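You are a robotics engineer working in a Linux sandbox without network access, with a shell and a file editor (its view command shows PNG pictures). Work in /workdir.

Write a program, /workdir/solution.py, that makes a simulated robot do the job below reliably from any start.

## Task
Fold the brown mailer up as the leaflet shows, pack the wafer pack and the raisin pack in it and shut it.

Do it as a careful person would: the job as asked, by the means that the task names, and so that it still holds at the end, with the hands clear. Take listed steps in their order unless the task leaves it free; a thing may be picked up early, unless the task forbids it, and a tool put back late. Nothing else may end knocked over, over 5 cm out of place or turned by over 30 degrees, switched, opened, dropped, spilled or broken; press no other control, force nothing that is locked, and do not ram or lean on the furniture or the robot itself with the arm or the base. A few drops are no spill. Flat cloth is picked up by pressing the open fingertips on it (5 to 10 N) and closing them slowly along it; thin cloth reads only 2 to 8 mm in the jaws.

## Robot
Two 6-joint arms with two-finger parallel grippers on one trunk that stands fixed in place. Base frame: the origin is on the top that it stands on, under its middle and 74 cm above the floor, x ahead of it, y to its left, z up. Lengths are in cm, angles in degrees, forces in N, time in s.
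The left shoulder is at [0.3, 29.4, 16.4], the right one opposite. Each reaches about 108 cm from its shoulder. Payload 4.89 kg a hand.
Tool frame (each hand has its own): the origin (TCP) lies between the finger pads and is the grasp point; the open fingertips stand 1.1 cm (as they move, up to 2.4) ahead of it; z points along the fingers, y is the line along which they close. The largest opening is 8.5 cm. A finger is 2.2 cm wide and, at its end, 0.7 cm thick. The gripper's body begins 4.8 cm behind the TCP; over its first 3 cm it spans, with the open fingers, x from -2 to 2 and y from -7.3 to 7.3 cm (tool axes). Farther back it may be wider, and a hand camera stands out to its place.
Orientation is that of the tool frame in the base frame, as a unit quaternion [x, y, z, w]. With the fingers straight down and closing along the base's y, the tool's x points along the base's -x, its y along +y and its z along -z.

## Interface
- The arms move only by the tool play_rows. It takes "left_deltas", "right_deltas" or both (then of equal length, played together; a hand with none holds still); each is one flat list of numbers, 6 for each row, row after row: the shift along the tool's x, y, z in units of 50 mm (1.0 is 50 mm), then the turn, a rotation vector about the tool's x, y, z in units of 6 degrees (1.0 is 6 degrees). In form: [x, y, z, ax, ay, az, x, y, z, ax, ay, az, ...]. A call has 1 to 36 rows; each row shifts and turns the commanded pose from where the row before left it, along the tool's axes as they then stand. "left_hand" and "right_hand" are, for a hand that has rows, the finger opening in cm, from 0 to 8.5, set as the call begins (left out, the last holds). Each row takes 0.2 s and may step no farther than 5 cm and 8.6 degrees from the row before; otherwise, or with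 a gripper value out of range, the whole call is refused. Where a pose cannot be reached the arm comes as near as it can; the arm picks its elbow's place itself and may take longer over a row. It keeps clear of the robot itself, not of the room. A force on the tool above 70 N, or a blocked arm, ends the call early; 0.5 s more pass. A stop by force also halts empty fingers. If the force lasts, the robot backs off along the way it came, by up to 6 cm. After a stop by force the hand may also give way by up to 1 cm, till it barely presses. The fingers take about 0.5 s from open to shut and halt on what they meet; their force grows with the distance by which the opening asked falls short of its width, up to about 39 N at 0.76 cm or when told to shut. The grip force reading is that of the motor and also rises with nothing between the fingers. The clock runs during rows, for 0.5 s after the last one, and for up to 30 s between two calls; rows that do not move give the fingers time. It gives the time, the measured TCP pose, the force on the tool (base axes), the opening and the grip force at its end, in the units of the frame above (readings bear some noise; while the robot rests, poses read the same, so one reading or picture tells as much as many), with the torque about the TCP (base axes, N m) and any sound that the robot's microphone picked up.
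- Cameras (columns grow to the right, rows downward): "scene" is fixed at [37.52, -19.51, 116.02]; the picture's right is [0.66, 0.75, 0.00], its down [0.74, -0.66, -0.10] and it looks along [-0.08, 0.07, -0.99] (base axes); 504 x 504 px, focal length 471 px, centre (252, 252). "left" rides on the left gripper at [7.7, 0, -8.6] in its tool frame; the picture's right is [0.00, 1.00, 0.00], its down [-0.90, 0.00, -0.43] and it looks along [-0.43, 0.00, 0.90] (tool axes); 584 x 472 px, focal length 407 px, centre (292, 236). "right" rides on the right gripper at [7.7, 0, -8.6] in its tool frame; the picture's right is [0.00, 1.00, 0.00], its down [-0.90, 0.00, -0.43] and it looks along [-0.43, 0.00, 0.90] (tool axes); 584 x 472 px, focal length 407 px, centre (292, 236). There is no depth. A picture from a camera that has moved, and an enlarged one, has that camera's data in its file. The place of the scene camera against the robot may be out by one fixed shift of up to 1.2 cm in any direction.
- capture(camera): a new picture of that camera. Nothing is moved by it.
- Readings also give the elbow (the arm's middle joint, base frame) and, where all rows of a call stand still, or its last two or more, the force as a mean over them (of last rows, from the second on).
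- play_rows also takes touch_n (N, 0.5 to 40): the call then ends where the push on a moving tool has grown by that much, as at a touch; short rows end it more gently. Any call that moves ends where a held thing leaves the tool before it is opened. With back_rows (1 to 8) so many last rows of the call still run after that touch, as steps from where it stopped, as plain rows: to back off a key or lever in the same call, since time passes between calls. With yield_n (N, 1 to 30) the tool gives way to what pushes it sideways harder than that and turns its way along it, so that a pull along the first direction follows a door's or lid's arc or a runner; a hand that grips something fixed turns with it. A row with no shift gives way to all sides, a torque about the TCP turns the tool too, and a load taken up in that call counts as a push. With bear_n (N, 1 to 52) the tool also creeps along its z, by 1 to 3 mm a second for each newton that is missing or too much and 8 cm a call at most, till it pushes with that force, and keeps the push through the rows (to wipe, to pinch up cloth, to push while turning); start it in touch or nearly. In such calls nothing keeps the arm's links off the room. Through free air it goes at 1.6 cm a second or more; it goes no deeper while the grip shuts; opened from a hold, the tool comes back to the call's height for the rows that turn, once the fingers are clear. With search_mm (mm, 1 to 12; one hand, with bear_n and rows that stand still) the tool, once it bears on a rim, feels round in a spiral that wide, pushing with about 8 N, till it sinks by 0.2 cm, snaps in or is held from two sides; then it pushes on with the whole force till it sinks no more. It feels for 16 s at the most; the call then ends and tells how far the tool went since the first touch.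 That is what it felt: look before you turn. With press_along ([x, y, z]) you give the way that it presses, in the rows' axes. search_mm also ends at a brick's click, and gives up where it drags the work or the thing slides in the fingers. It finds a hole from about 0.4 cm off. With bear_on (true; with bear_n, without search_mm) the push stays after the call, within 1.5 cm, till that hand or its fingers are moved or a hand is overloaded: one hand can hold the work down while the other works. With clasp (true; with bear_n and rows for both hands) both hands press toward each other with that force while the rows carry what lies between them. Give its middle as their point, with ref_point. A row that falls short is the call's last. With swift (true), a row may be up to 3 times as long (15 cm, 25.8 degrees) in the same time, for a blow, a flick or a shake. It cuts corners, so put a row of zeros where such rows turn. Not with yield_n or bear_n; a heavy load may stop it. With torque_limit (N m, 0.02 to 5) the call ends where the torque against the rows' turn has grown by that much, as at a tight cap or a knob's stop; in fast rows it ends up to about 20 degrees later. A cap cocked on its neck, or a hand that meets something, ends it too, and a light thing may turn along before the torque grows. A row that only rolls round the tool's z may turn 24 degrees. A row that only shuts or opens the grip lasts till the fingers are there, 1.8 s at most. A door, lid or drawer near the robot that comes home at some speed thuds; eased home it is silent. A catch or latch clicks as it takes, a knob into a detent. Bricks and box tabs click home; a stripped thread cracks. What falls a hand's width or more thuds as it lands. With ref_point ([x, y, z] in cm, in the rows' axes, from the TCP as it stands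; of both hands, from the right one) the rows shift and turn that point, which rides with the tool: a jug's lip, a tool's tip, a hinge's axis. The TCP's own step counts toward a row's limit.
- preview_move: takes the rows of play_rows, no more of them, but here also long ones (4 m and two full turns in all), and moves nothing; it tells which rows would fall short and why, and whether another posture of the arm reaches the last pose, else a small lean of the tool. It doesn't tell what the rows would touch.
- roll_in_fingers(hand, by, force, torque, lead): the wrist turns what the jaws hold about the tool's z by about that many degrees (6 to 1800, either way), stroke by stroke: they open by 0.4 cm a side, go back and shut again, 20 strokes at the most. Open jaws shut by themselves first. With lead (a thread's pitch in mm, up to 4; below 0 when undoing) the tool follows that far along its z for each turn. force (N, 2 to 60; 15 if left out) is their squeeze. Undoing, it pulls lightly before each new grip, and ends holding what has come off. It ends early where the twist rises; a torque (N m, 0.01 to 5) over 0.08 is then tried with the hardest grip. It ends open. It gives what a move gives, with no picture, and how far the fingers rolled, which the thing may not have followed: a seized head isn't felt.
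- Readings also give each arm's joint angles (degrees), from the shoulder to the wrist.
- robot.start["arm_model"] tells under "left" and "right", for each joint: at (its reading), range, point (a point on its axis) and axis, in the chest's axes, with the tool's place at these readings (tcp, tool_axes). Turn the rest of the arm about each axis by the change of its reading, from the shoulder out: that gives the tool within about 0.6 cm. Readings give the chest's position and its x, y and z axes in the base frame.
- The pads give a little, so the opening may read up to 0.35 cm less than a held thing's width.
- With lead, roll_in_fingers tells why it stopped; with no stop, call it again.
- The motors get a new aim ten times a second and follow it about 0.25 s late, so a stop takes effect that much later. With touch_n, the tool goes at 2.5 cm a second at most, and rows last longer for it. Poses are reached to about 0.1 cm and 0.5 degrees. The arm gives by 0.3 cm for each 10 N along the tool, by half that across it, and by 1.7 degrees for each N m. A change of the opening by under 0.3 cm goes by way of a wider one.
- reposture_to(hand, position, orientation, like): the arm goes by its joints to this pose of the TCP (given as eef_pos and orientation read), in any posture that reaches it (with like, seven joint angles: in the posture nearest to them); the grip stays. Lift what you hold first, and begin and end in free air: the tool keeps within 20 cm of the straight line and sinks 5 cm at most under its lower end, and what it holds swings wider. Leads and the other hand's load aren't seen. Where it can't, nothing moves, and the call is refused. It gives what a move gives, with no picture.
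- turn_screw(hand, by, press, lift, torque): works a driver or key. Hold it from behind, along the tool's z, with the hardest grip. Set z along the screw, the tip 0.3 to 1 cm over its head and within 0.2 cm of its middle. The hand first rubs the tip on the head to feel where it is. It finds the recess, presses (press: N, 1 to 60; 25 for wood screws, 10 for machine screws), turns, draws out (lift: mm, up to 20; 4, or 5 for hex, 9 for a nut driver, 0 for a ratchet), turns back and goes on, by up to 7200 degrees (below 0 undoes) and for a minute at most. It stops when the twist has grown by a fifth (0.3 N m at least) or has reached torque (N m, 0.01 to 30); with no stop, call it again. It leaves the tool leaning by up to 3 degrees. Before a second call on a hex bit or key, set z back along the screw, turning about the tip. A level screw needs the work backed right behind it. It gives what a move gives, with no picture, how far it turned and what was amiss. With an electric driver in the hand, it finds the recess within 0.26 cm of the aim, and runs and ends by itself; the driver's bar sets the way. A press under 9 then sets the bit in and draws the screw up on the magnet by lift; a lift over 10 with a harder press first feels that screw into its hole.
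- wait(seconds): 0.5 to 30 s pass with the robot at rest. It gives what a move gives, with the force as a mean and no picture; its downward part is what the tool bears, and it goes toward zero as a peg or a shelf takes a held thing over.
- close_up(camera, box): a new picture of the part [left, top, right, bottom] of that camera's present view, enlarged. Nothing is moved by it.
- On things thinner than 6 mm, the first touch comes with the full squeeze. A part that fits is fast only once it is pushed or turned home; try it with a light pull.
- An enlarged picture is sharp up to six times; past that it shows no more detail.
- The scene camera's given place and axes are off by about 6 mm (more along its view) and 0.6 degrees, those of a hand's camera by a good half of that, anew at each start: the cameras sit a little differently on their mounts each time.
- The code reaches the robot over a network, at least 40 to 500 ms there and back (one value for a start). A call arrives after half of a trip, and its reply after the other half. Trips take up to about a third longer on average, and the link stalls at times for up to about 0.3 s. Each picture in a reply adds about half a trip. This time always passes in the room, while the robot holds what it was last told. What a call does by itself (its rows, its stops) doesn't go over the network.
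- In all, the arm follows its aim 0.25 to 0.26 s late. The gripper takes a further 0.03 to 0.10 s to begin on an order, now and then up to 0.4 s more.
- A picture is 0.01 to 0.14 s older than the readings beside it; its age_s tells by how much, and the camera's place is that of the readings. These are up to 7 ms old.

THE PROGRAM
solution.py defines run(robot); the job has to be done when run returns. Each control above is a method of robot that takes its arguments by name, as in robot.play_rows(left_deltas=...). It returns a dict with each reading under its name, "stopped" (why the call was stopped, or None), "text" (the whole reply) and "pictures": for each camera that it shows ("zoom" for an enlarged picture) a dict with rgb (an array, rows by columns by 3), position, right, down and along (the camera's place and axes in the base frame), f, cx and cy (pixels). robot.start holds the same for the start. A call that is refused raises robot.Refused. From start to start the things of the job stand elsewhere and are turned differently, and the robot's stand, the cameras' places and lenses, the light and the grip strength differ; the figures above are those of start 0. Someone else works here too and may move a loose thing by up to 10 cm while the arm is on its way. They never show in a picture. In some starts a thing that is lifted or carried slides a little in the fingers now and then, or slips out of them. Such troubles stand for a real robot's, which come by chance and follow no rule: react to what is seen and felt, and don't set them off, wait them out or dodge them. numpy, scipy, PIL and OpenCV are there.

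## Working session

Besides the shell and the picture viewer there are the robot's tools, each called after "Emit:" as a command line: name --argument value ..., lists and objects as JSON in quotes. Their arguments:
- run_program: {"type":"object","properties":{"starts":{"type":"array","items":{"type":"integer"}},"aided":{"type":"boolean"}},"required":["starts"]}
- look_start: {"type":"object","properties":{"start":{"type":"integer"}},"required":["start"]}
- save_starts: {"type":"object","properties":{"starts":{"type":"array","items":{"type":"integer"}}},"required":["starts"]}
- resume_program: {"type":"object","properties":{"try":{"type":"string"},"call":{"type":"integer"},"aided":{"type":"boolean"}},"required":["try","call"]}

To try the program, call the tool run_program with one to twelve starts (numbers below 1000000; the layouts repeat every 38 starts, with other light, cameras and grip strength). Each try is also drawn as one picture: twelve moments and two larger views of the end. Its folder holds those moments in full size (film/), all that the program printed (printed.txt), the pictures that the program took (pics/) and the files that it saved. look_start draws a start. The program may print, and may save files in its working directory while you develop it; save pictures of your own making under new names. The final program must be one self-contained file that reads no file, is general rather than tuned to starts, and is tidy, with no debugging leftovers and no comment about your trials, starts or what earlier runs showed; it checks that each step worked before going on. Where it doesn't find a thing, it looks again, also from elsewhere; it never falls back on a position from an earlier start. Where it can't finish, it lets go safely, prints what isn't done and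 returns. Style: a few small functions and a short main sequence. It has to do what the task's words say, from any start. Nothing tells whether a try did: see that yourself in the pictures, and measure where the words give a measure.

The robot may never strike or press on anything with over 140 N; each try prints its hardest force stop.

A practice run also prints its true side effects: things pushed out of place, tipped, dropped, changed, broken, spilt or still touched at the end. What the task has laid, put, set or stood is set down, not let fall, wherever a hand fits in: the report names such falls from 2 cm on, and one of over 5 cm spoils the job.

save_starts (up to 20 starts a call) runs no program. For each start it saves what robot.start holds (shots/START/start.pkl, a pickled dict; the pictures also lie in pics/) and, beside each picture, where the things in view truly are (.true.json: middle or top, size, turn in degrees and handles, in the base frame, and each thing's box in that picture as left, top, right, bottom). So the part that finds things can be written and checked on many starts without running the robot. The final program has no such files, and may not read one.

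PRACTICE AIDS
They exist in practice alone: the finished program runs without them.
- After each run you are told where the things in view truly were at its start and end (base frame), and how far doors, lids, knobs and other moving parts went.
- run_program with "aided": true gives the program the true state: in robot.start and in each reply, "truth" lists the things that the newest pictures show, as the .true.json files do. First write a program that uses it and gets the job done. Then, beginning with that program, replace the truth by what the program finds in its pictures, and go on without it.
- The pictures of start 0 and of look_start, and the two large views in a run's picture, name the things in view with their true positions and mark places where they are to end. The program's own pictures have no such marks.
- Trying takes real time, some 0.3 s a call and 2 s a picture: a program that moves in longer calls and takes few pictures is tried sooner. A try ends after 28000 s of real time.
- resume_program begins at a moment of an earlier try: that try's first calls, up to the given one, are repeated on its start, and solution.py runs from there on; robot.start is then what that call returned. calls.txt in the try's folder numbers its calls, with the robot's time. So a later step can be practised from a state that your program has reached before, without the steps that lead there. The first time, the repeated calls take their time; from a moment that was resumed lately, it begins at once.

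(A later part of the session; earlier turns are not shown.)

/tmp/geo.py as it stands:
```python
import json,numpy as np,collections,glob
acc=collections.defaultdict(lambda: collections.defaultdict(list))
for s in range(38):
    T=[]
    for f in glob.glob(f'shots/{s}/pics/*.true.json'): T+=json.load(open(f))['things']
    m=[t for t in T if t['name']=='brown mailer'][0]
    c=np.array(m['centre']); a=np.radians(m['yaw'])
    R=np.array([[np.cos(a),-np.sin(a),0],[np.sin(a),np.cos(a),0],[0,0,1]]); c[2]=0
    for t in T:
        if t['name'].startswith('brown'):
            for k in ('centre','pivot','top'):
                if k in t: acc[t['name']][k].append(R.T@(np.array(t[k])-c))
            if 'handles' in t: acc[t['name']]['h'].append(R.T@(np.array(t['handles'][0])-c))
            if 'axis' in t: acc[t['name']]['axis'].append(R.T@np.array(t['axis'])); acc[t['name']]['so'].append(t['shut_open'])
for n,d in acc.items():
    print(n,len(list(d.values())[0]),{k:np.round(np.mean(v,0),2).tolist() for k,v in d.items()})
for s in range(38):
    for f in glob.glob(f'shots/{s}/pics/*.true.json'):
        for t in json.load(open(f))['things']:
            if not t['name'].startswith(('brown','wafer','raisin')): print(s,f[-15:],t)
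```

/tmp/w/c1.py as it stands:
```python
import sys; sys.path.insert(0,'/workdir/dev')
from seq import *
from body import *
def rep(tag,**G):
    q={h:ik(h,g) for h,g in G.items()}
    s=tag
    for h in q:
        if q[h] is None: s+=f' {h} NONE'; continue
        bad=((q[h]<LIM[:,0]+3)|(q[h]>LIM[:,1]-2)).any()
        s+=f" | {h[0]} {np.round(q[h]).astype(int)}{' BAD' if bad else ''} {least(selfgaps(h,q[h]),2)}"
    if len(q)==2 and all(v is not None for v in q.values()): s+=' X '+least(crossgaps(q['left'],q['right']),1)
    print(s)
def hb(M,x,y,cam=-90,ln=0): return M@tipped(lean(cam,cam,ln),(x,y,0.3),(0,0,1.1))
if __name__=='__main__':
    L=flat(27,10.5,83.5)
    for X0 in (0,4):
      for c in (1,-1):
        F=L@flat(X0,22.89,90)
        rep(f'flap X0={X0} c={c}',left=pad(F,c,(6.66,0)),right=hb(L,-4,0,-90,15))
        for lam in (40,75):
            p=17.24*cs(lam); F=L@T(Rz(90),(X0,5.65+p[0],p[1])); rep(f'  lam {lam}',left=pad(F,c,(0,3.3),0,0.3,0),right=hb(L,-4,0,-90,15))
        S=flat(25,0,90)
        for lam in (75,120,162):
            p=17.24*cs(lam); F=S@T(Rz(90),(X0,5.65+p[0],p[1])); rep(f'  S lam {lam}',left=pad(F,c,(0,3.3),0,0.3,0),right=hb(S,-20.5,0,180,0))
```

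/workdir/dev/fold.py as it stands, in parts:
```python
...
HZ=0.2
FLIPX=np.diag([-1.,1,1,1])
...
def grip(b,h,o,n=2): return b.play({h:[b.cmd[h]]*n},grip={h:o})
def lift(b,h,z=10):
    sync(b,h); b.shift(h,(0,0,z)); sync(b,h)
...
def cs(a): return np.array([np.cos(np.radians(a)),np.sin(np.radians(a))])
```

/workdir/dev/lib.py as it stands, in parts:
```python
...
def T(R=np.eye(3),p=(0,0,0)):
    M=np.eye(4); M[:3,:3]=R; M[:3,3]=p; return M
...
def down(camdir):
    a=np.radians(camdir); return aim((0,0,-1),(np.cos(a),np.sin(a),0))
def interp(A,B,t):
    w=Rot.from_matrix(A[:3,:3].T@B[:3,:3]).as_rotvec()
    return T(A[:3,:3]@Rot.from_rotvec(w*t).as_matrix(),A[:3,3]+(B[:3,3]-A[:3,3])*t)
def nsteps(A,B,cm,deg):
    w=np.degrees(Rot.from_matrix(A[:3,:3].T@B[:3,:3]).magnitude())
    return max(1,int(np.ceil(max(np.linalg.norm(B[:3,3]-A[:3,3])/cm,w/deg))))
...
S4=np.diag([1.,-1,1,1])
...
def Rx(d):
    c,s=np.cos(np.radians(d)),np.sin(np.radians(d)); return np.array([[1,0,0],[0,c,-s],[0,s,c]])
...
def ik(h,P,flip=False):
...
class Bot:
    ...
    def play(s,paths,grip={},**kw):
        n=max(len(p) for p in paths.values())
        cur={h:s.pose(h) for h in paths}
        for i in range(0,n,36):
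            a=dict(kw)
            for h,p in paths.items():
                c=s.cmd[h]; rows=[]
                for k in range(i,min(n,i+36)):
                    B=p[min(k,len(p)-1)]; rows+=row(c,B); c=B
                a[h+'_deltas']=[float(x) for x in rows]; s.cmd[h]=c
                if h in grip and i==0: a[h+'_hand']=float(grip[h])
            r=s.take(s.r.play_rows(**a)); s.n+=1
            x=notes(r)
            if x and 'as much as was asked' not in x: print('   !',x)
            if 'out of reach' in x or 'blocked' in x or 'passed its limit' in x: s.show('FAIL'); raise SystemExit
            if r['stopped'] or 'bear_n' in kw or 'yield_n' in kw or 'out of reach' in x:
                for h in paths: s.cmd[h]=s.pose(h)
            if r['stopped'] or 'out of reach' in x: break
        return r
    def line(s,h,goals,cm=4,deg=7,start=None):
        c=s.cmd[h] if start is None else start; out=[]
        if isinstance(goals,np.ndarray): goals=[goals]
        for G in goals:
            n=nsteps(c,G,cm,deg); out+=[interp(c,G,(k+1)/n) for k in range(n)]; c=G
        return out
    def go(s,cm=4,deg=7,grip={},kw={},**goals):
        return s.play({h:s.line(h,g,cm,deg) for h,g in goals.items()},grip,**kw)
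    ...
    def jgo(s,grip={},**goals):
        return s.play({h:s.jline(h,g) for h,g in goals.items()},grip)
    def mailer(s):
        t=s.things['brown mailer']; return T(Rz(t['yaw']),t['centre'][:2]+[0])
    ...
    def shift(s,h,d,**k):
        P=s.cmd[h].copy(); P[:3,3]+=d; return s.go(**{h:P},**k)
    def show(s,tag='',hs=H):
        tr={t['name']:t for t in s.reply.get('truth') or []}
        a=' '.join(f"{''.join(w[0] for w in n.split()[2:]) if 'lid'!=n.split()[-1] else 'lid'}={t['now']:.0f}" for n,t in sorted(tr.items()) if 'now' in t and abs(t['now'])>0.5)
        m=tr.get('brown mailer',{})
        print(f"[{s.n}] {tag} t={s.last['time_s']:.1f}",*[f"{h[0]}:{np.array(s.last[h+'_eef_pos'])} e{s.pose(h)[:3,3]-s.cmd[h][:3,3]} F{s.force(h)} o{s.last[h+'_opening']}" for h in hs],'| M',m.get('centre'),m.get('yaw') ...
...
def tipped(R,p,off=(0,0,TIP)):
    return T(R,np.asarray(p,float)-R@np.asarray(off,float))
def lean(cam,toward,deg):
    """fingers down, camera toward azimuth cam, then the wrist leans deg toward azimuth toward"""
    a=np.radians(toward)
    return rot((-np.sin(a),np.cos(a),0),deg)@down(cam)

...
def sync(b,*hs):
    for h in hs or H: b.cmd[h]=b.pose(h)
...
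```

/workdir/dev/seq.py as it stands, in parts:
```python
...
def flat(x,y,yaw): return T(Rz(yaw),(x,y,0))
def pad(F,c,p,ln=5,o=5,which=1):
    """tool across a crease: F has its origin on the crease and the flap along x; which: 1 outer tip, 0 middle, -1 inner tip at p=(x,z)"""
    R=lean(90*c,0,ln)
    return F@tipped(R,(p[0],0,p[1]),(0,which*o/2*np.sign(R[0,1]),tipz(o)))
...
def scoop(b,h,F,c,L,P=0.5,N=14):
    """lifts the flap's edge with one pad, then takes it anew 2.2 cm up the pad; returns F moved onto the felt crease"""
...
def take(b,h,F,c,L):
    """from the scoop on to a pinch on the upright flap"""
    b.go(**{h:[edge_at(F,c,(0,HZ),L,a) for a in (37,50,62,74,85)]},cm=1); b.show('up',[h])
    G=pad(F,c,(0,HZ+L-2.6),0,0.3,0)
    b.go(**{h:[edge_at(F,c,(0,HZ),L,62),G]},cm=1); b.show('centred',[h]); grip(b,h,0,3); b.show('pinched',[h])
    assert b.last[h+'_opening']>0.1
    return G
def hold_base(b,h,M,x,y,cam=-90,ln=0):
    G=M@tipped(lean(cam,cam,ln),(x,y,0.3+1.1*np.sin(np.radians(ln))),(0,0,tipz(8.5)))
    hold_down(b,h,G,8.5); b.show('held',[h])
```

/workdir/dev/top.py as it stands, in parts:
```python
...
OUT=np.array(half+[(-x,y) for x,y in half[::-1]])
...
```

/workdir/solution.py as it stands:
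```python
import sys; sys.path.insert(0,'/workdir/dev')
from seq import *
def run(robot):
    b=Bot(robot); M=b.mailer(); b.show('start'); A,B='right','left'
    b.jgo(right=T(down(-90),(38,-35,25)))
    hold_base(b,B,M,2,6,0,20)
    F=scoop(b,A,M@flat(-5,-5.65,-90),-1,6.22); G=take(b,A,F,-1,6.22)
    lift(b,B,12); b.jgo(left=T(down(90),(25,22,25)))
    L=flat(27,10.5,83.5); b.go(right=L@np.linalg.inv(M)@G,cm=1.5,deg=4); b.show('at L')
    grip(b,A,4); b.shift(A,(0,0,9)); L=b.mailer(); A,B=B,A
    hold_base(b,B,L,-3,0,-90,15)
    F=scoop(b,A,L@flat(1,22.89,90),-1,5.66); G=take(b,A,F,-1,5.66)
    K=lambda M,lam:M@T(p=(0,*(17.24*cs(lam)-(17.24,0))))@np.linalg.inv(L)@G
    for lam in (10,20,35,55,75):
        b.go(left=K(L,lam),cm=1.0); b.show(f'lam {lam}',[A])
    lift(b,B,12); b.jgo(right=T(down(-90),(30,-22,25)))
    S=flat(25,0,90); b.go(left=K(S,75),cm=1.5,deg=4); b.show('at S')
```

View /tmp/w/l1.png

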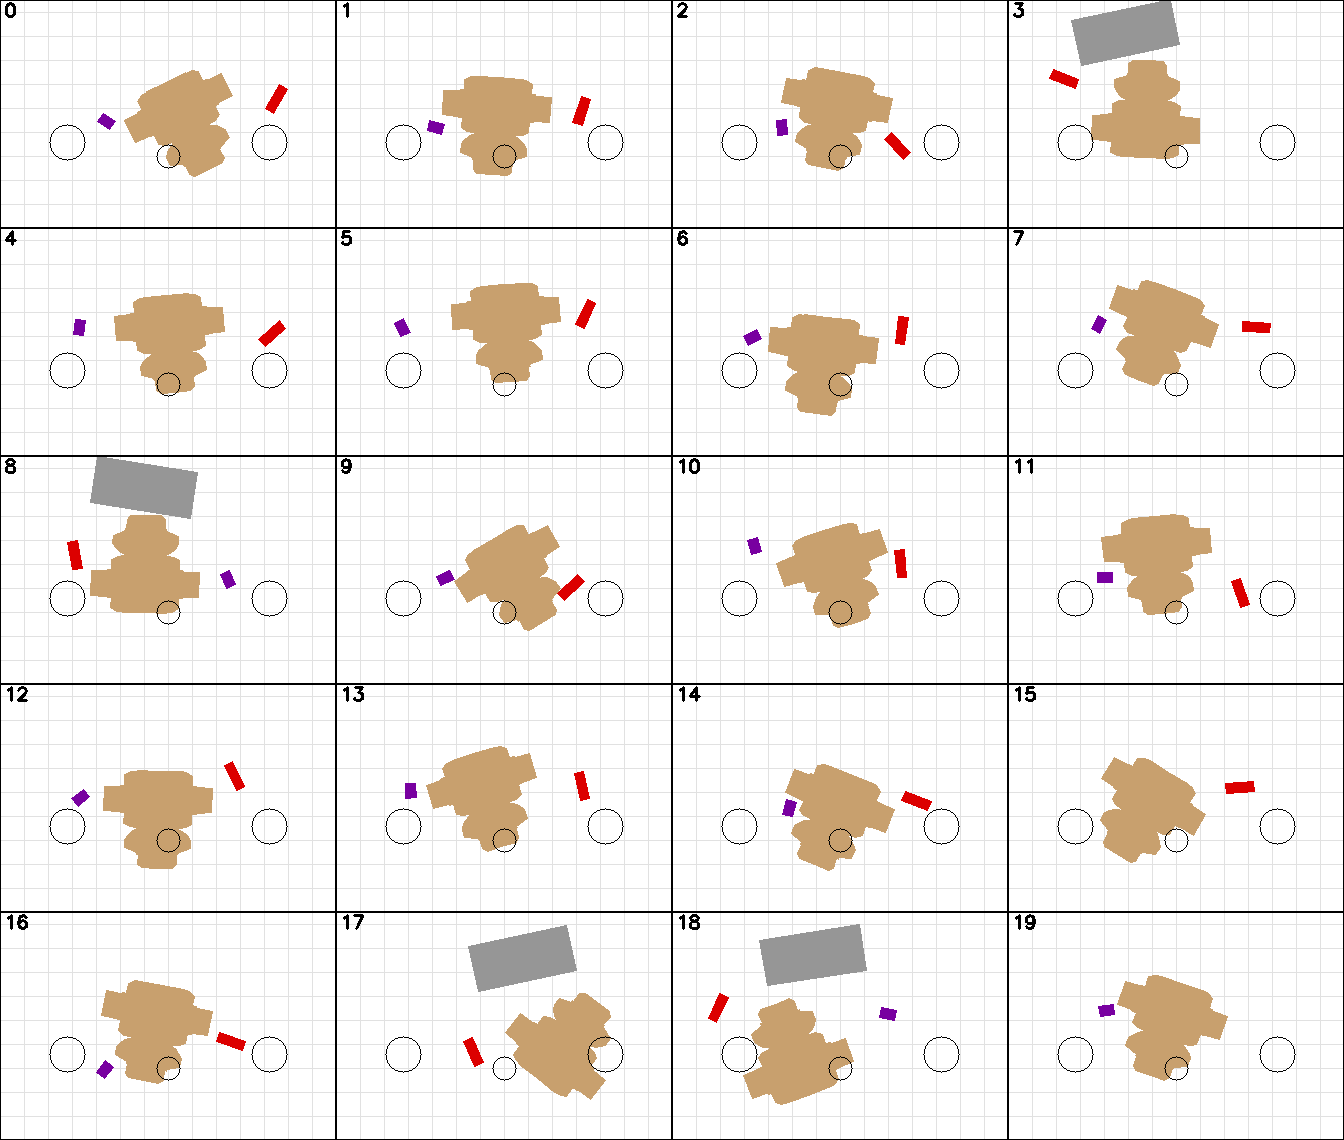

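View /tmp/w/l2.png

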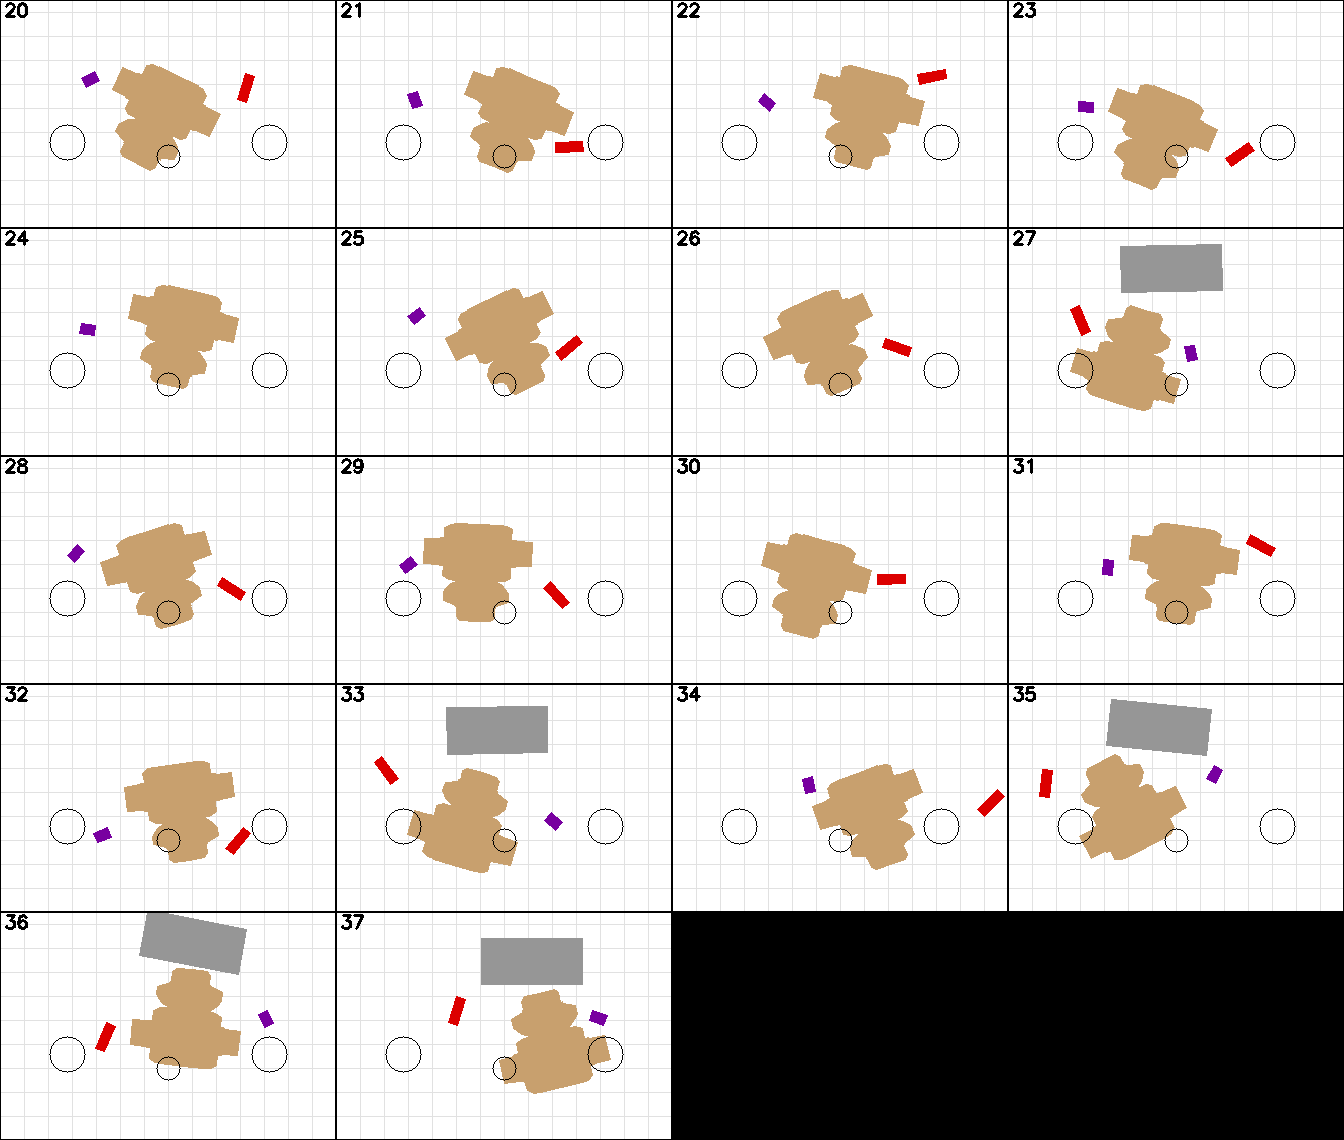

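```bash
cd /workdir; grep -l -i "drag" runs/*/solution.py; for r in $(grep -l -i "drag" runs/*/printed.txt); do echo $r; grep -i -B1 -A1 drag $r | cut -c1-250 | head -20; done
```

```text
runs/021_start1/solution.py
runs/022_start1/solution.py
runs/021_start1/printed.txt
[3] bear8 t=8.4 r:[21.07  3.03  1.37] e[0. 0. 0.] F[ 0.3 -1.   6.1] o8.51 | M [21.0, 3.1, 0.2] 86.0 0 
[4] drag (5, 0, 0) 0 0.5 t=11.0 r:[25.98  2.97  1.36] e[0. 0. 0.] F[-2.6 -1.2  7.1] o8.58 | M [23.9, 3.4, 0.2] 86.0 0 
[5] bear8 t=12.4 r:[26.05  2.92  1.35] e[0. 0. 0.] F[-3.1  0.3  7.5] o8.58 | M [23.9, 3.3, 0.2] 86.0 0 
[6] drag (-5, 0, 0) 0 2 t=13.6 r:[21.2   3.    1.31] e[0. 0. 0.] F[2.6 1.3 6.8] o8.61 | M [21.3, 3.4, 0.2] 85.0 0 
[7] bear15 t=15.0 r:[21.18  2.98  1.28] e[0. 0. 0.] F[ 0.2 -3.2 14.4] o8.61 | M [21.3, 3.4, 0.2] 85.0 0 
[8] drag (5, 0, 0) 0 0.5 t=17.6 r:[25.93  2.97  1.27] e[0. 0. 0.] F[-4.3 -1.7 15.5] o8.66 | M [24.8, 3.6, 0.2] 86.0 0 
[9] bear15 t=19.0 r:[25.93  2.97  1.27] e[0. 0. 0.] F[-3.6 -3.  15.1] o8.66 | M [24.8, 3.6, 0.2] 86.0 0 
[10] drag (-5, 0, 0) 0 2 t=20.2 r:[21.35  3.05  1.25] e[0. 0. 0.] F[ 4.6  0.4 12. ] o8.68 | M [21.9, 3.7, 0.2] 85.0 0 
[11] bear8 t=21.6 r:[21.26  3.    1.27] e[0. 0. 0.] F[ 2.5  0.7 10.3] o8.64 | M [21.8, 3.7, 0.2] 85.0 0 
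[12] drag (0, -5, 0) 0 1 t=23.2 r:[21.14 -1.99  1.21] e[0. 0. 0.] F[0.3 2.4 7.2] o8.68 | M [21.7, 0.7, 0.2] 84.0 0 
[13] bear8 t=24.6 r:[21.13 -2.04  1.21] e[0. 0. 0.] F[-0.9  1.6  8.2] o8.68 | M [21.7, 0.6, 0.2] 84.0 0 
   ! stopped in row 3 (right hand): the held thing left the tool; the commanded pose is now the measured one
[14] drag (0, 5, 0) 0 2 t=25.9 r:[21.04  1.76  1.3 ] e[0. 0. 0.] F[-0.2  1.1  3.4] o8.58 | M [21.8, 3.0, 0.2] 84.0 0 
[15] bear8 t=27.3 r:[21.05  1.75  1.23] e[0. 0. 0.] F[ 0.2 -1.5  8.2] o8.7 | M [21.8, 3.0, 0.2] 84.0 0 
   ! stopped in row 7 (right hand): the held thing left the tool; the commanded pose is now the measured one
[16] drag (3, 0, 0) -20 2 t=29.4 r:[23.66  1.64  1.38] e[0. 0. 0.] F[ 1.2 -0.7  2.3] o8.52 | M [23.7, 3.6, 0.2] 79.0 0 
[17] bear15 t=30.8 r:[23.63  1.66  1.35] e[0. 0. 0.] F[-1.5 -3.4 15. ] o8.56 | M [23.7, 3.6, 0.2] 79.0 0 
[18] drag (0, 0, 0) 20 2 t=32.2 r:[23.67  1.75  1.22] e[0. 0. 0.] F[ 0.5 -0.5 12. ] o8.71 | M [23.7, 3.6, 0.2] 79.0 0 
[19] bear4 t=33.5 r:[23.66  1.69  1.31] e[0. 0. 0.] F[-0.3  1.2  3. ] o8.55 | M [23.7, 3.6, 0.2] 79.0 0 
   ! stopped in row 3 (right hand): the held thing left the tool; the commanded pose is now the measured one
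```

```bash
cd /workdir; cat runs/022_start1/solution.py; cut -c1-200 runs/022_start1/printed.txt | head -40
```

```text
import sys; sys.path.insert(0,'/workdir/dev')
from lib import *
R=['right']
def run(robot):
    b=Bot(robot); M=b.mailer()
    up=lambda z:T(p=(0,0,z))
    G=tipped(down(180),(0,0,0.3))
    b.jgo(left=tipped(down(0),(30,25,25)),right=[tipped(down(-90),(28,-20,25)),up(8)@M@G,up(1.0)@M@G],grip={'right':0,'left':0}); b.show()
    def drag(n,d,cm):
        p0=b.pose('right')[:3,3]; m0=b.mailer()[:3,3]
        b.shift('right',d,cm=cm)
        p=b.pose('right')[:3,3]-p0; m=b.mailer()[:3,3]-m0
        print(f'n={n} v={cm*5} finger',p,'blank',m,'ratio %.2f'%(m@p/(p@p)),'F',b.force('right'),'yaw',b.things['brown mailer']['yaw'])
    def press(n):
        b.play({'right':[b.cmd['right']]*2}); 
        b.shift('right',(0,0,-2),kw=dict(touch_n=3)); b.play({'right':[b.cmd['right']]*3})
        b.cmd['right']=b.cmd['right']
        f=b.force('right')[2]; b.shift('right',(0,0,-(n-f)*0.035)); b.play({'right':[b.cmd['right']]*3}); b.show('pressed',R)
    press(8)
    for cm in (0.15,0.5,1.5):
        drag(8,(4,0,0),cm); drag(8,(-4,0,0),cm)
    drag(8,(0,-4,0),0.5); drag(8,(0,4,0),0.5)
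    b.shift('right',(0,0,-0.4))
    for cm in (0.15,0.5):
        drag(20,(4,0,0),cm); drag(20,(-4,0,0),cm)
    b.shift('right',(0,0,2))
    M=b.mailer()
    b.go(right=up(1.2)@M@tipped(lean(180,180,-25),(0,0,0.3),(1.1,0,TIP)))
    press(8)
    for cm in (0.15,0.5):
        drag(8,(0,-4,0),cm); drag(8,(0,4,0),cm);drag(8,(4,0,0),cm); drag(8,(-4,0,0),cm)
[1]  t=5.6 l:[29.98 24.96 27.25] e[-0.02 -0.04 -0.13] F[-0.8 -0.5  0.4] o0.0 r:[21.11  3.07  3.59] e[ 0.11 -0.13 -0.09] F[-0.1 -0.3  0.6] o0.0 | M [21.0, 3.2, 0.2] 86.0 0 
   ! stopped in row 1 (right hand): the force on the tool changed by as much as was asked; the commanded pose now lies on the row's line, as far along as the tool got
[6] pressed t=11.1 r:[21.14  3.08  2.68] e[0.   0.   0.27] F[-1.2 -0.6  5.5] o0.0 | M [21.0, 3.2, 0.2] 86.0 0 
n=8 v=0.75 finger [3.96 0.09 0.  ] blank [1.9 0.3 0. ] ratio 0.48 F [-1.6  0.1  7.2] yaw 86.0
n=8 v=0.75 finger [-4.04  0.07  0.  ] blank [-1.3  0.3  0. ] ratio 0.32 F [ 1.1 -0.6  3.2] yaw 86.0
n=8 v=2.5 finger [ 3.96 -0.15  0.  ] blank [1.1 0.2 0. ] ratio 0.28 F [-2.6 -0.5  5.5] yaw 86.0
n=8 v=2.5 finger [-3.97  0.11  0.  ] blank [-1.1  0.2  0. ] ratio 0.28 F [ 0.9 -0.6  3.1] yaw 86.0
n=8 v=7.5 finger [ 3.91 -0.08 -0.01] blank [1.1 0.1 0. ] ratio 0.28 F [-4.1 -0.7  7.4] yaw 86.0
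n=8 v=7.5 finger [-3.86 -0.01  0.  ] blank [-1.2  0.1  0. ] ratio 0.31 F [ 1.2 -0.6  3.1] yaw 85.0
n=8 v=2.5 finger [-0.16 -3.8  -0.01] blank [ 0.1 -1.9  0. ] ratio 0.50 F [0.7 2.2 5.1] yaw 84.0
n=8 v=2.5 finger [-0.02  3.84  0.  ] blank [0.2 1.2 0. ] ratio 0.31 F [-0.3 -0.1  3.8] yaw 85.0
n=20 v=0.75 finger [4.07 0.08 0.03] blank [2.7 0.6 0. ] ratio 0.67 F [-6.  -1.7 15.9] yaw 85.0
n=20 v=0.75 finger [-3.68  0.05 -0.02] blank [-2.2  0.1  0. ] ratio 0.60 F [ 2.1 -3.7 27.1] yaw 84.0
   ! stops so far: 1, the hardest at 70 N | stopped in row 6 (right hand): the force on the tool passed its limit at 70 N (the readings are from after the stop); the commanded pose is now the measured
n=20 v=2.5 finger [1.86 0.   0.03] blank [1.3 0.2 0. ] ratio 0.70 F [-0.4 -0.4  2.8] yaw 85.0
   ! stops so far: 1, the hardest at 70 N
n=20 v=2.5 finger [-3.96 -0.03  0.02] blank [-0.6  0.1  0. ] ratio 0.15 F [-0.1  0.3  0.3] yaw 84.0
   ! stops so far: 1, the hardest at 70 N
   ! stops so far: 1, the hardest at 70 N
   ! stops so far: 1, the hardest at 70 N
   ! stops so far: 1, the hardest at 70 N | stopped in row 1 (right hand): the force on the tool changed by as much as was asked; the commanded pose now lies on the row's line, as far along as the too
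   ! stops so far: 1, the hardest at 70 N
   ! stops so far: 1, the hardest at 70 N
   ! stops so far: 1, the hardest at 70 N
[26] pressed t=58.7 r:[23.18  6.72  2.9 ] e[0.   0.01 0.24] F[-1.8 -1.3  8.3] o0.0 | M [23.0, 4.7, 0.2] 84.0 0 
   ! stops so far: 1, the hardest at 70 N
n=8 v=0.75 finger [ 0.11 -3.69  0.01] blank [ 0.2 -1.9  0. ] ratio 0.52 F [-2.2  3.   8.6] yaw 84.0
   ! stops so far: 1, the hardest at 70 N
n=8 v=0.75 finger [-0.05  3.64 -0.02] blank [0.1 1.6 0. ] ratio 0.44 F [ 0.3 -2.5  9.4] yaw 84.0
   ! stops so far: 1, the hardest at 70 N
n=8 v=0.75 finger [4.12 0.03 0.05] blank [2.2 0.  0. ] ratio 0.53 F [-1.7  0.4  3.3] yaw 84.0
   ! stops so far: 1, the hardest at 70 N
n=8 v=0.75 finger [-4.05  0.2  -0.03] blank [-1.8  0.   0. ] ratio 0.44 F [2.1 0.5 5.6] yaw 84.0
   ! stops so far: 1, the hardest at 70 N
n=8 v=2.5 finger [-0.19 -4.07  0.  ] blank [ 0. -2.  0.] ratio 0.49 F [-0.1  4.   9.1] yaw 84.0
   ! stops so far: 1, the hardest at 70 N
n=8 v=2.5 finger [0.14 3.78 0.  ] blank [0.2 2.1 0. ] ratio 0.56 F [ 0.5 -3.5  7.6] yaw 84.0
   ! stops so far: 1, the hardest at 70 N
n=8 v=2.5 finger [ 3.96  0.21 -0.02] blank [2.5 0.1 0. ] ratio 0.63 F [-2.6  1.6 10.2] yaw 84.0
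   ! stops so far: 1, the hardest at 70 N
```

```bash
cd /workdir; for r in 042 044 047 048 049; do echo "== $r"; cat runs/${r}_start1/solution.py; done; echo; cut -c1-230 runs/049_start1/printed.txt | tail -32
```

```text
== 042
import sys; sys.path.insert(0,'/workdir/dev')
from fold import *
def run(robot):
    b=Bot(robot); M=T(Rz(90),(26.25,-6.75,0)); W=side(M,1); h='left'; o=5; b.show('start')
    F=lambda x,z,ln=5:W(jawo(x,z,ln,o,0))
    b.jgo(grip={h:o},left=F(23.4,10)); b.go(left=F(23.4,1.0)); sync(b,h); settle(b,h,F(23.4,0.06),0.15); b.show('down',[h])
    r=b.go(left=F(21.4,0.06),cm=0.15,kw=dict(touch_n=4))
    e=(M[:3,:3].T@(b.pose(h)[:3,3]-F(0,0)[:3,3]))[0]; print('edge',e); b.show('touch',[h])
    H=np.array([e-6.17,HZ]); O=H-(6.98,0)
    arc=lambda a,r=5.65:F(*(H+r*cs(a)+0.16*cs(a-90)))
    b.go(left=arc(0),cm=0.2); b.show('pressed',[h])
    b.play({h:[arc(a) for a in (2,5,8,11,14,17,20,26,32,38,44,50,56,62,68)]}); b.show('arc',[h])
    def K(al,th,lap=2.2):
        top=O+6.98*cs(al)+0.15*cs(th-90)
        return F(*(top+6.17*cs(th)-lap*cs(max(th,85))))
    b.go(left=[arc(66,7),arc(45,7.5),arc(20,7.3),K(0,25)],cm=1.5); b.show('again',[h])
    for al,th in ((0,37),(0,50),(4,65),(15,85),(32,102),(50,120),(70,140),(90,160)):
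        b.go(left=K(al,th),cm=0.7); b.show(f'{al} {th}',[h])
    b.go(left=[F(9,13),F(14,14.5),F(21,14)],cm=2); b.show('off')
    robot.capture(camera='left')
== 044
import sys; sys.path.insert(0,'/workdir/dev')
from fold import *
def run(robot):
    b=Bot(robot); M=T(Rz(90),(26.25,-6.75,0)); W=side(M,1); h='left'; o=4.3; b.show('start')
    lift(b,'right',10)
    G=lambda z:M@tipped(down(180),(-6.5,-5.65,z))
    b.jgo(right=G(10),grip={'right':6}); b.go(right=G(3)); grip(b,'right',3,2); grip(b,'right',0,3); b.show('pinched front')
    b.go(left=[W(jaw(19.5,13,10,o,0)),W(jaw(19.3,8.3,10,o,0))],grip={h:o})
    for k in ((15.2,8.6,10),(10.6,9.8,15),(7.7,8.6,22),(6.9,7.3,25),(6.6,5.8,15),(7.0,4.7,5)):
        b.go(left=W(jaw(*k,o,0)),cm=0.8); b.show(str(k),[h])
    for oo,z in ((3.2,4.2),(2.2,3.9),(1.4,3.7),(0,3.6)):
        b.go(left=W(jawc(9.05,z,0,oo,0)),cm=0.3,grip={h:oo}); b.show(f'o {oo}',[h])
    robot.capture(camera='left')
    grip(b,h,2,2); b.show('open',[h])
== 047
import sys; sys.path.insert(0,'/workdir/dev')
from fold import *
def run(robot):
    b=Bot(robot); M=T(Rz(90),(26.35,-6.75,0)); W=side(M,1); h='left'; b.show('start')
    b.go(left=W(jawc(9.0,2.8,0,1,0)),cm=0.3); grip(b,h,0.45,3); b.show(f"{b.last['left_finger_force']}",[h])
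    for z in (2.2,1.6,1.0,0.4):
        b.go(left=W(jawc(9.0,z,0,1,0)),cm=0.2); b.show(f"{z} {b.last['left_finger_force']}",[h])
        if b.force(h)[2]>50: break
    sync(b,h); grip(b,h,2,2); b.show('open',[h])
    G=lambda y,z,l:W(tipped(lean(-90,-90,l),(9.0,y,z)))
    b.go(left=G(2.5,3.2,30),cm=0.5,deg=4); grip(b,h,1.1,3); b.show('leaned',[h])
    for z in (2.6,2.2,1.8,1.4,1.0,0.6):
        b.go(left=G(2.5,z,30),cm=0.2); b.show(f"{z} {b.last['left_finger_force']}",[h])
        if b.force(h)[2]>45: break
    robot.capture(camera='left')
    grip(b,h,2.5,2); b.show('open',[h])
== 048
import sys; sys.path.insert(0,'/workdir/dev')
from fold import *
def run(robot):
    b=Bot(robot); M=T(Rz(90),(26.35,-6.75,0)); W=side(M,1); h='left'; b.show('start')
    G=lambda y,z,l:W(tipped(lean(-90,-90,l),(9.0,y,z)))
    b.go(left=G(3.0,3.2,36),cm=0.8,deg=5); grip(b,h,0,3); grip(b,h,1.1,3); b.show('leaned',[h])
    for z in (2.4,2.0,1.6,1.3,1.0,0.7,0.4):
        b.go(left=G(3.0,z,36),cm=0.2); b.show(f"{z} {b.last['left_finger_force']} {tipin(b,h,M,(0,0,TIP))}",[h])
        if b.force(h)[2]>35: break
    robot.capture(camera='left')
    grip(b,h,0,2); b.show('pinch',[h])
    grip(b,h,2.5,2); b.show('open',[h])
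    b.go(left=G(3.0,3.5,36),cm=0.5); b.show('up',[h])
== 049
import sys; sys.path.insert(0,'/workdir/dev')
from fold import *
def look(b,M,p,r=2.5,cam='right'):
    c=b.r.capture(camera=cam)['pictures'][cam]; u,v=project(c,(M@(*p,1))[:3]); s=c['f']*r/np.linalg.norm((M@(*p,1))[:3]-c['position'])
    b.r.close_up(camera=cam,box=[int(u-s),int(v-s),int(u+s),int(v+s)])
def run(robot):
    b=Bot(robot); M=T(Rz(90),(26.35,-6.75,0)); W=side(M,1); h='left'; b.show('start')
    grip(b,'right',5); b.shift('right',(0,0,7)); b.jgo(right=M@finger(180,180,20,(-4,-1.5,7)),grip={'right':8.5}); b.show('looking')
    look(b,M,(8.6,-3,0.5),3)
    grip(b,h,0,2); b.show('pinch',[h]); look(b,M,(8.6,-3,0.5),3)
    b.shift(h,(0,0,-0.3),cm=0.1); grip(b,h,1.05,2); b.shift(h,(0,0,-0.3),cm=0.1); b.show('loose',[h]); look(b,M,(8.6,-3,0.5),3)

[0] start t=169.8 l:[24.97  2.2   3.35] e[0. 0. 0.] F[-7.   1.4 34.4] o1.12 r:[ 32.01 -13.2    5.29] e[0. 0. 0.] F[1.3 0.6 0.6] o0.25 | M [26.4, -6.7, 0.2] 90.0 0 fw=90 lfe=-7 rfe=90 riw=108 row=90 rwt=70
[3] looking t=173.5 l:[25.01  2.19  3.34] e[ 0.04 -0.01 -0.01] F[-4.7  1.  31.6] o1.12 r:[ 27.75 -11.71   9.37] e[-0.1  -0.15  0.13] F[ 0.   0.  -0.4] o8.52 | M [26.4, -6.7, 0.2] 90.0 0 fw=90 lfe=-7 rfe=90 riw=108 row=90 rwt=70
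[4] pinch t=174.9 l:[25.04  2.15  3.32] e[ 0.07 -0.05 -0.03] F[-13.6   5.7  46.9] o0.96 | M [26.6, -6.8, 0.2] 91.0 0 fw=87 lfe=-7 rbe=1 rfe=90 riw=108 rlw=1 row=90 rwt=72
   ! heard: click, click
[7] loose t=180.2 l:[25.07  2.1   3.05] e[ 0.1 -0.1  0.3] F[-7.7  2.2 44.7] o1.09 | M [26.5, -6.8, 0.2] 90.0 0 fw=88 lfe=-7 rbe=1 rfe=90 riw=86 rlw=1 row=90 rwt=94
```

```bash
cd /workdir; cat > /tmp/w/c2.py <<'EOF'
from c1 import *
import geo, cv2
from top import OUT
lidpoly=np.array([p for p in OUT if p[1]>5.8],np.float32)
def postgap(L):
    p=(np.linalg.inv(L)@(0,0,0,1))[:2]; return p,-cv2.pointPolygonTest(OUT.astype(np.float32),(float(p[0]),float(p[1])),True)-4.9
for x,y,a in ((27,10.5,83.5),(27.5,12.5,80),(28,12,83),(27,14,76),(27,15,80),(26,16,78),(26,17,84),(27,16,86),(25,12,60),(24,6,45)):
    L=flat(x,y,a); print((x,y,a),postgap(L))
    for X0 in (-3,0):
        F=L@flat(X0,22.89,90); rep(f'   flap X0={X0}',left=pad(F,-1,(6.66,0)))
    F=L@flat(5,-5.65,-90); rep('   front',left=pad(F,1,(0,3.8),0,0.3,0),right=L@tipped(lean(180,180,20),(-2,5,0.3),(0,0,1.1)))
EOF
cd /tmp/w; python c2.py
```

```text
(27, 10.5, 83.5) (array([-13.49,  25.64]), 0.11755273907573827)
   flap X0=-3 | l [ 81  -3 150 148  95 -16] g-foot:2.0 palm-foot:3.3
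   flap X0=0 | l [ 79  -8 154 147  95 -18] g-foot:4.9 w3-foot:6.2
   front | l [ 25  -1 138 137  90 -72] cam-f2:11.5 g-f2:11.7 | r [ 53  21 131 170  80 -29] w2-post:10.6 w2-foot:10.8 X palm-g:6.5
(27.5, 12.5, 80) (array([-17.09,  24.91]), 0.9310725221293934)
   flap X0=-3 | l [ 78 -10 155 147  95 -22] g-foot:5.7 w2-u2:6.6
   flap X0=0 | l [ 75 -17 159 145  95 -25] w1-sh:4.0 w2-u2:4.0
   front | l [ 22  -2 139 137  90 -78] g-f2:11.7 cam-f2:11.8 | r [ 55  24 128 170  82 -23] w2-post:9.9 w2-foot:10.1 X palm-g:6.5
(28, 12, 83) (array([-15.32,  26.33]), 1.4208776678179644)
   flap X0=-3 | l [ 78  -6 152 148  95 -19] g-foot:3.7 w3-foot:5.1
   flap X0=0 | l [ 76 -12 157 146  95 -21] w2-u2:5.6 w1-sh:5.9
   front | l [ 22  -2 138 137  90 -75] cam-f2:11.7 g-f2:11.7 | r [ 54  23 129 169  80 -28] w2-post:10.8 w2-foot:10.9 X palm-g:6.5
(27, 14, 76) (array([-20.12,  22.81]), 2.0733270338643637)
   flap X0=-3 | l [ 77 -17 160 144  94 -27] w1-sh:3.6 w2-u2:3.7
   flap X0=0 | l [ 73 -27 163 139  94 -32] BAD w1-sh:0.8 f2-sh:1.0
   front | l [ 20  -3 140 136  90 -84] g-f2:11.7 cam-f2:12.2 | r [ 58  25 125 169  84 -17] w2-post:8.6 w2-foot:9.0 X palm-g:6.5
(27, 15, 80) (array([-19.46,  23.99]), 2.0347061008217233)
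   flap X0=-3 | l [ 78 -15 158 145  95 -22] w2-u2:4.7 w1-sh:4.7
   flap X0=0 | l [ 75 -23 162 141  95 -25] w1-sh:1.8 f2-sh:2.1
   front | l [ 18  -5 141 136  90 -82] g-f2:11.7 cam-f2:12.0 | r [ 58  26 124 168  83 -21] w2-post:9.0 w2-foot:9.4 X palm-g:6.5
(26, 16, 78) (array([-21.06,  22.11]), 2.74720906618501)
   flap X0=-3 | l [ 79 -19 160 143  95 -23] w1-sh:3.2 w2-u2:3.3
   flap X0=0 | l [ 76 -30 164 136  94 -27] BAD w1-sh:0.4 f2-sh:0.6
   front | l [ 17  -7 143 136  90 -85] g-f2:11.7 cam-f2:12.2 | r [ 60  26 123 168  84 -17] w2-post:7.9 w2-foot:8.4 X palm-g:6.5
(26, 17, 84) (array([-19.62,  24.08]), 2.2242501718245418)
   flap X0=-3 | l [ 81 -14 157 145  95 -15] w2-u2:5.1 w1-sh:5.2
   flap X0=0 | l [ 78 -22 161 141  95 -18] w1-sh:2.4 f2-sh:2.6
   front | l [ 15 -10 145 135  90 -81] g-f2:11.7 cam-f2:12.0 | r [ 59  27 122 167  82 -24] w2-post:8.6 w2-foot:9.1 X palm-g:6.5
(27, 16, 86) (array([-17.84,  25.82]), 2.1111876868138815)
   flap X0=-3 | l [ 79 -11 155 146  95 -15] g-foot:6.2 w2-u2:6.4
   flap X0=0 | l [ 77 -17 159 143  95 -17] w1-sh:3.9 w2-u2:4.0
   front | l [ 16  -8 143 136  90 -78] g-f2:11.7 cam-f2:11.8 | r [ 57  26 123 167  80 -28] w2-post:9.8 w2-foot:10.1 X palm-g:6.5
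(25, 12, 60) (array([-22.89,  15.65]), 4.401687195159717)
   flap X0=-3 | l [ 71 -40 166 130  93 -49] BAD w1-sh:-1.5 f2-sh:-1.2
   flap X0=0 | l [ 59 -64 168 108  92 -61] BAD w1-sh:-2.8 f2-sh:-2.5
   front | l [ 27  -1 137 137  90 -93] g-f2:11.7 cam-f2:12.9 | r [ 63  25 126 171  91   3] w2-post:5.3 w1-post:6.1 X palm-g:6.5
(24, 6, 45) (array([-21.21,  12.73]), 2.6698841067388397)
   flap X0=-3 | l [ 58 -50 168 122  91 -77] BAD w1-sh:-2.5 f2-sh:-2.3
   flap X0=0 | l [ 40 -77 168  96  90 -95] BAD w1-sh:-2.5 f2-sh:-2.2
   front | l [ 37   7 129 136  90 -98] g-f2:11.7 cam-f2:13.2 | r [ 64  22 132 173  96  17] cam-foot:4.1 w2-post:4.7 X palm-g:6.5
```

```bash
cd /workdir; python - <<'EOF'
import re
s=open('dev/lib.py').read()
s=s.replace("""def interp(A,B,t):""","""def proper(G): return G@S4 if np.linalg.det(G[:3,:3])<0 else G
def interp(A,B,t):""")
s=s.replace("""        for G in goals:
            n=nsteps(c,G,cm,deg)""","""        for G in map(proper,goals):
            n=nsteps(c,G,cm,deg)""")
s=s.replace("""        for G in goals:
            g=ik(h,G)""","""        for G in map(proper,goals):
            g=ik(h,G)""")
s=s.replace("B=p[min(k,len(p)-1)];","B=proper(p[min(k,len(p)-1)]);")
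open('dev/lib.py','w').write(s)
EOF
cat > dev/main.py <<'EOF'
import sys; sys.path.insert(0,'/workdir/dev')
from seq import *
def mir(M,h):
    """the mailer's frame with +X toward that hand"""
    return M if (M[1,0]>0)==(h=='left') else M@FLIPX
def rest(h): return T(down(0),(30,26 if h=='left' else -26,28))
def away(b,h,z=28):
    sync(b,h); b.shift(h,(0,0,z-b.cmd[h][2,3])); b.jgo(**{h:rest(h)})
def front_handle(b,A,B,M):
    W=mir(M,A)
    hold_base(b,B,W,-2,5,180,20)
    F=scoop(b,A,W@flat(5,-5.65,-90),1,6.22)
    return take(b,A,F,1,6.22)
def let_go(b,h,out):
    b.go(grip={h:8.5},**{h:[b.cmd[h],T(p=out)@b.cmd[h]]}); lift(b,h,10)
def back_wall(b,A,B,L):
    W=mir(L,A)
    F=scoop(b,A,W@flat(-3,22.89,90),-1,5.66); take(b,A,F,-1,5.66)
    lift(b,B,10); hold_base(b,B,W,-19,0,180,0)
    W=mir(b.mailer(),A); X=(np.linalg.inv(W)@b.cmd[A])[0,3]
    def K(lam):
        tilt=-np.interp(lam,(0,90,165),(0,0,35))
        return W@T(p=(X,*(17.24*cs(lam)+(5.65,HZ))))@T(Rx(-tilt))@pad(flat(0,0,90),-1,(0,5.66-2.6),0,0.3,0)
    for lam in (10,20,35,55,75,100,125,145,155,162):
        b.go(cm=1.5,**{A:K(lam)}); b.show(f'lam {lam}',[A])
    for lam in (145,125,100,88):
        b.go(cm=2.5,**{A:K(lam)}); b.show(f'lam {lam}',[A])
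    grip(b,A,8.5,3); lift(b,A,6); b.show('free')
def opening(b):
    M=b.mailer(); A,B='left','right'
    b.jgo(left=rest('left'),right=rest('right'))
    G=front_handle(b,A,B,M); lift(b,B,12); b.jgo(right=T(down(-90),(25,-15,20)))
    L=flat(27,16,87); b.go(cm=1.5,deg=4,**{A:L@np.linalg.inv(b.mailer())@G}); b.show('at L')
    hold_base(b,B,mir(b.mailer(),A),-2,5,180,20); let_go(b,A,-1.5*L[:3,1]); b.show('let go')
    back_wall(b,A,B,b.mailer())
EOF
cat > solution.py <<'EOF'
import sys; sys.path.insert(0,'/workdir/dev')
from main import *
def run(robot):
    b=Bot(robot); b.show('start'); opening(b)
EOF
cat > /tmp/w/c3.py <<'EOF'
from c1 import *
from main import *
W=flat(27,16,87)
for lam in (0,35,75,100,125,145,162):
    tilt=-np.interp(lam,(0,90,165),(0,0,35))
    G=W@T(p=(-3,*(17.24*cs(lam)+(5.65,HZ))))@T(Rx(-tilt))@pad(flat(0,0,90),-1,(0,5.66-2.6),0,0.3,0)
    print(G[:3,3],G[:3,2]); rep(f'{lam}',left=G,right=hb(W,-19,0,180,0))
EOF
cd /tmp/w; python c3.py
```

```text
[ 3.98 14.2   5.65] [ 0.  0. -1.]
0 | l [ 65 -20 152 133  90 -28] g-foot:6.4 palm-foot:7.3 | r [ 45  13 132 145  90 -42] cam-f2:11.1 g-f2:11.7 X palm-palm:17.5
[ 7.1  14.04 15.54] [ 0.  0. -1.]
35 | l [ 59 -32 141 109  90 -34] w2-post:9.2 tip-foot:9.4 | r [ 45  13 132 145  90 -42] cam-f2:11.1 g-f2:11.7 X palm-w3:16.1
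[16.74 13.53 22.31] [ 0.  0. -1.]
75 | l [ 43 -30 130 100  90 -50] cam-f2:10.9 g-f2:11.7 | r [ 45  13 132 145  90 -42] cam-f2:11.1 g-f2:11.7 X palm-w2:10.6
[24.63 13.12 22.61] [-0.08  0.   -1.  ]
100 | l [ 32 -21 124  99  88 -61] cam-f2:11.5 g-f2:12.0 | r [ 45  13 132 145  90 -42] cam-f2:11.1 g-f2:11.7 X g-w2:8.5
[32.61 12.7  19.56] [-0.28  0.01 -0.96]
125 | l [ 24  -5 115  95  84 -70] g-f2:12.3 cam-f2:12.4 | r [ 45  13 132 145  90 -42] cam-f2:11.1 g-f2:11.7 X g-w2:9.3
[37.66 12.44 15.  ] [-0.43  0.02 -0.9 ]
145 | l [ 21   8 109  92  82 -74] g-f2:12.5 cam-f2:12.9 | r [ 45  13 132 145  90 -42] cam-f2:11.1 g-f2:11.7 X palm-w2:11.8
[40.59 12.28 10.07] [-0.55  0.03 -0.83]
162 | l [ 19  19 104  90  81 -77] g-f2:12.7 cam-f2:13.2 | r [ 45  13 132 145  90 -42] cam-f2:11.1 g-f2:11.7 X tip-palm:14.2
```

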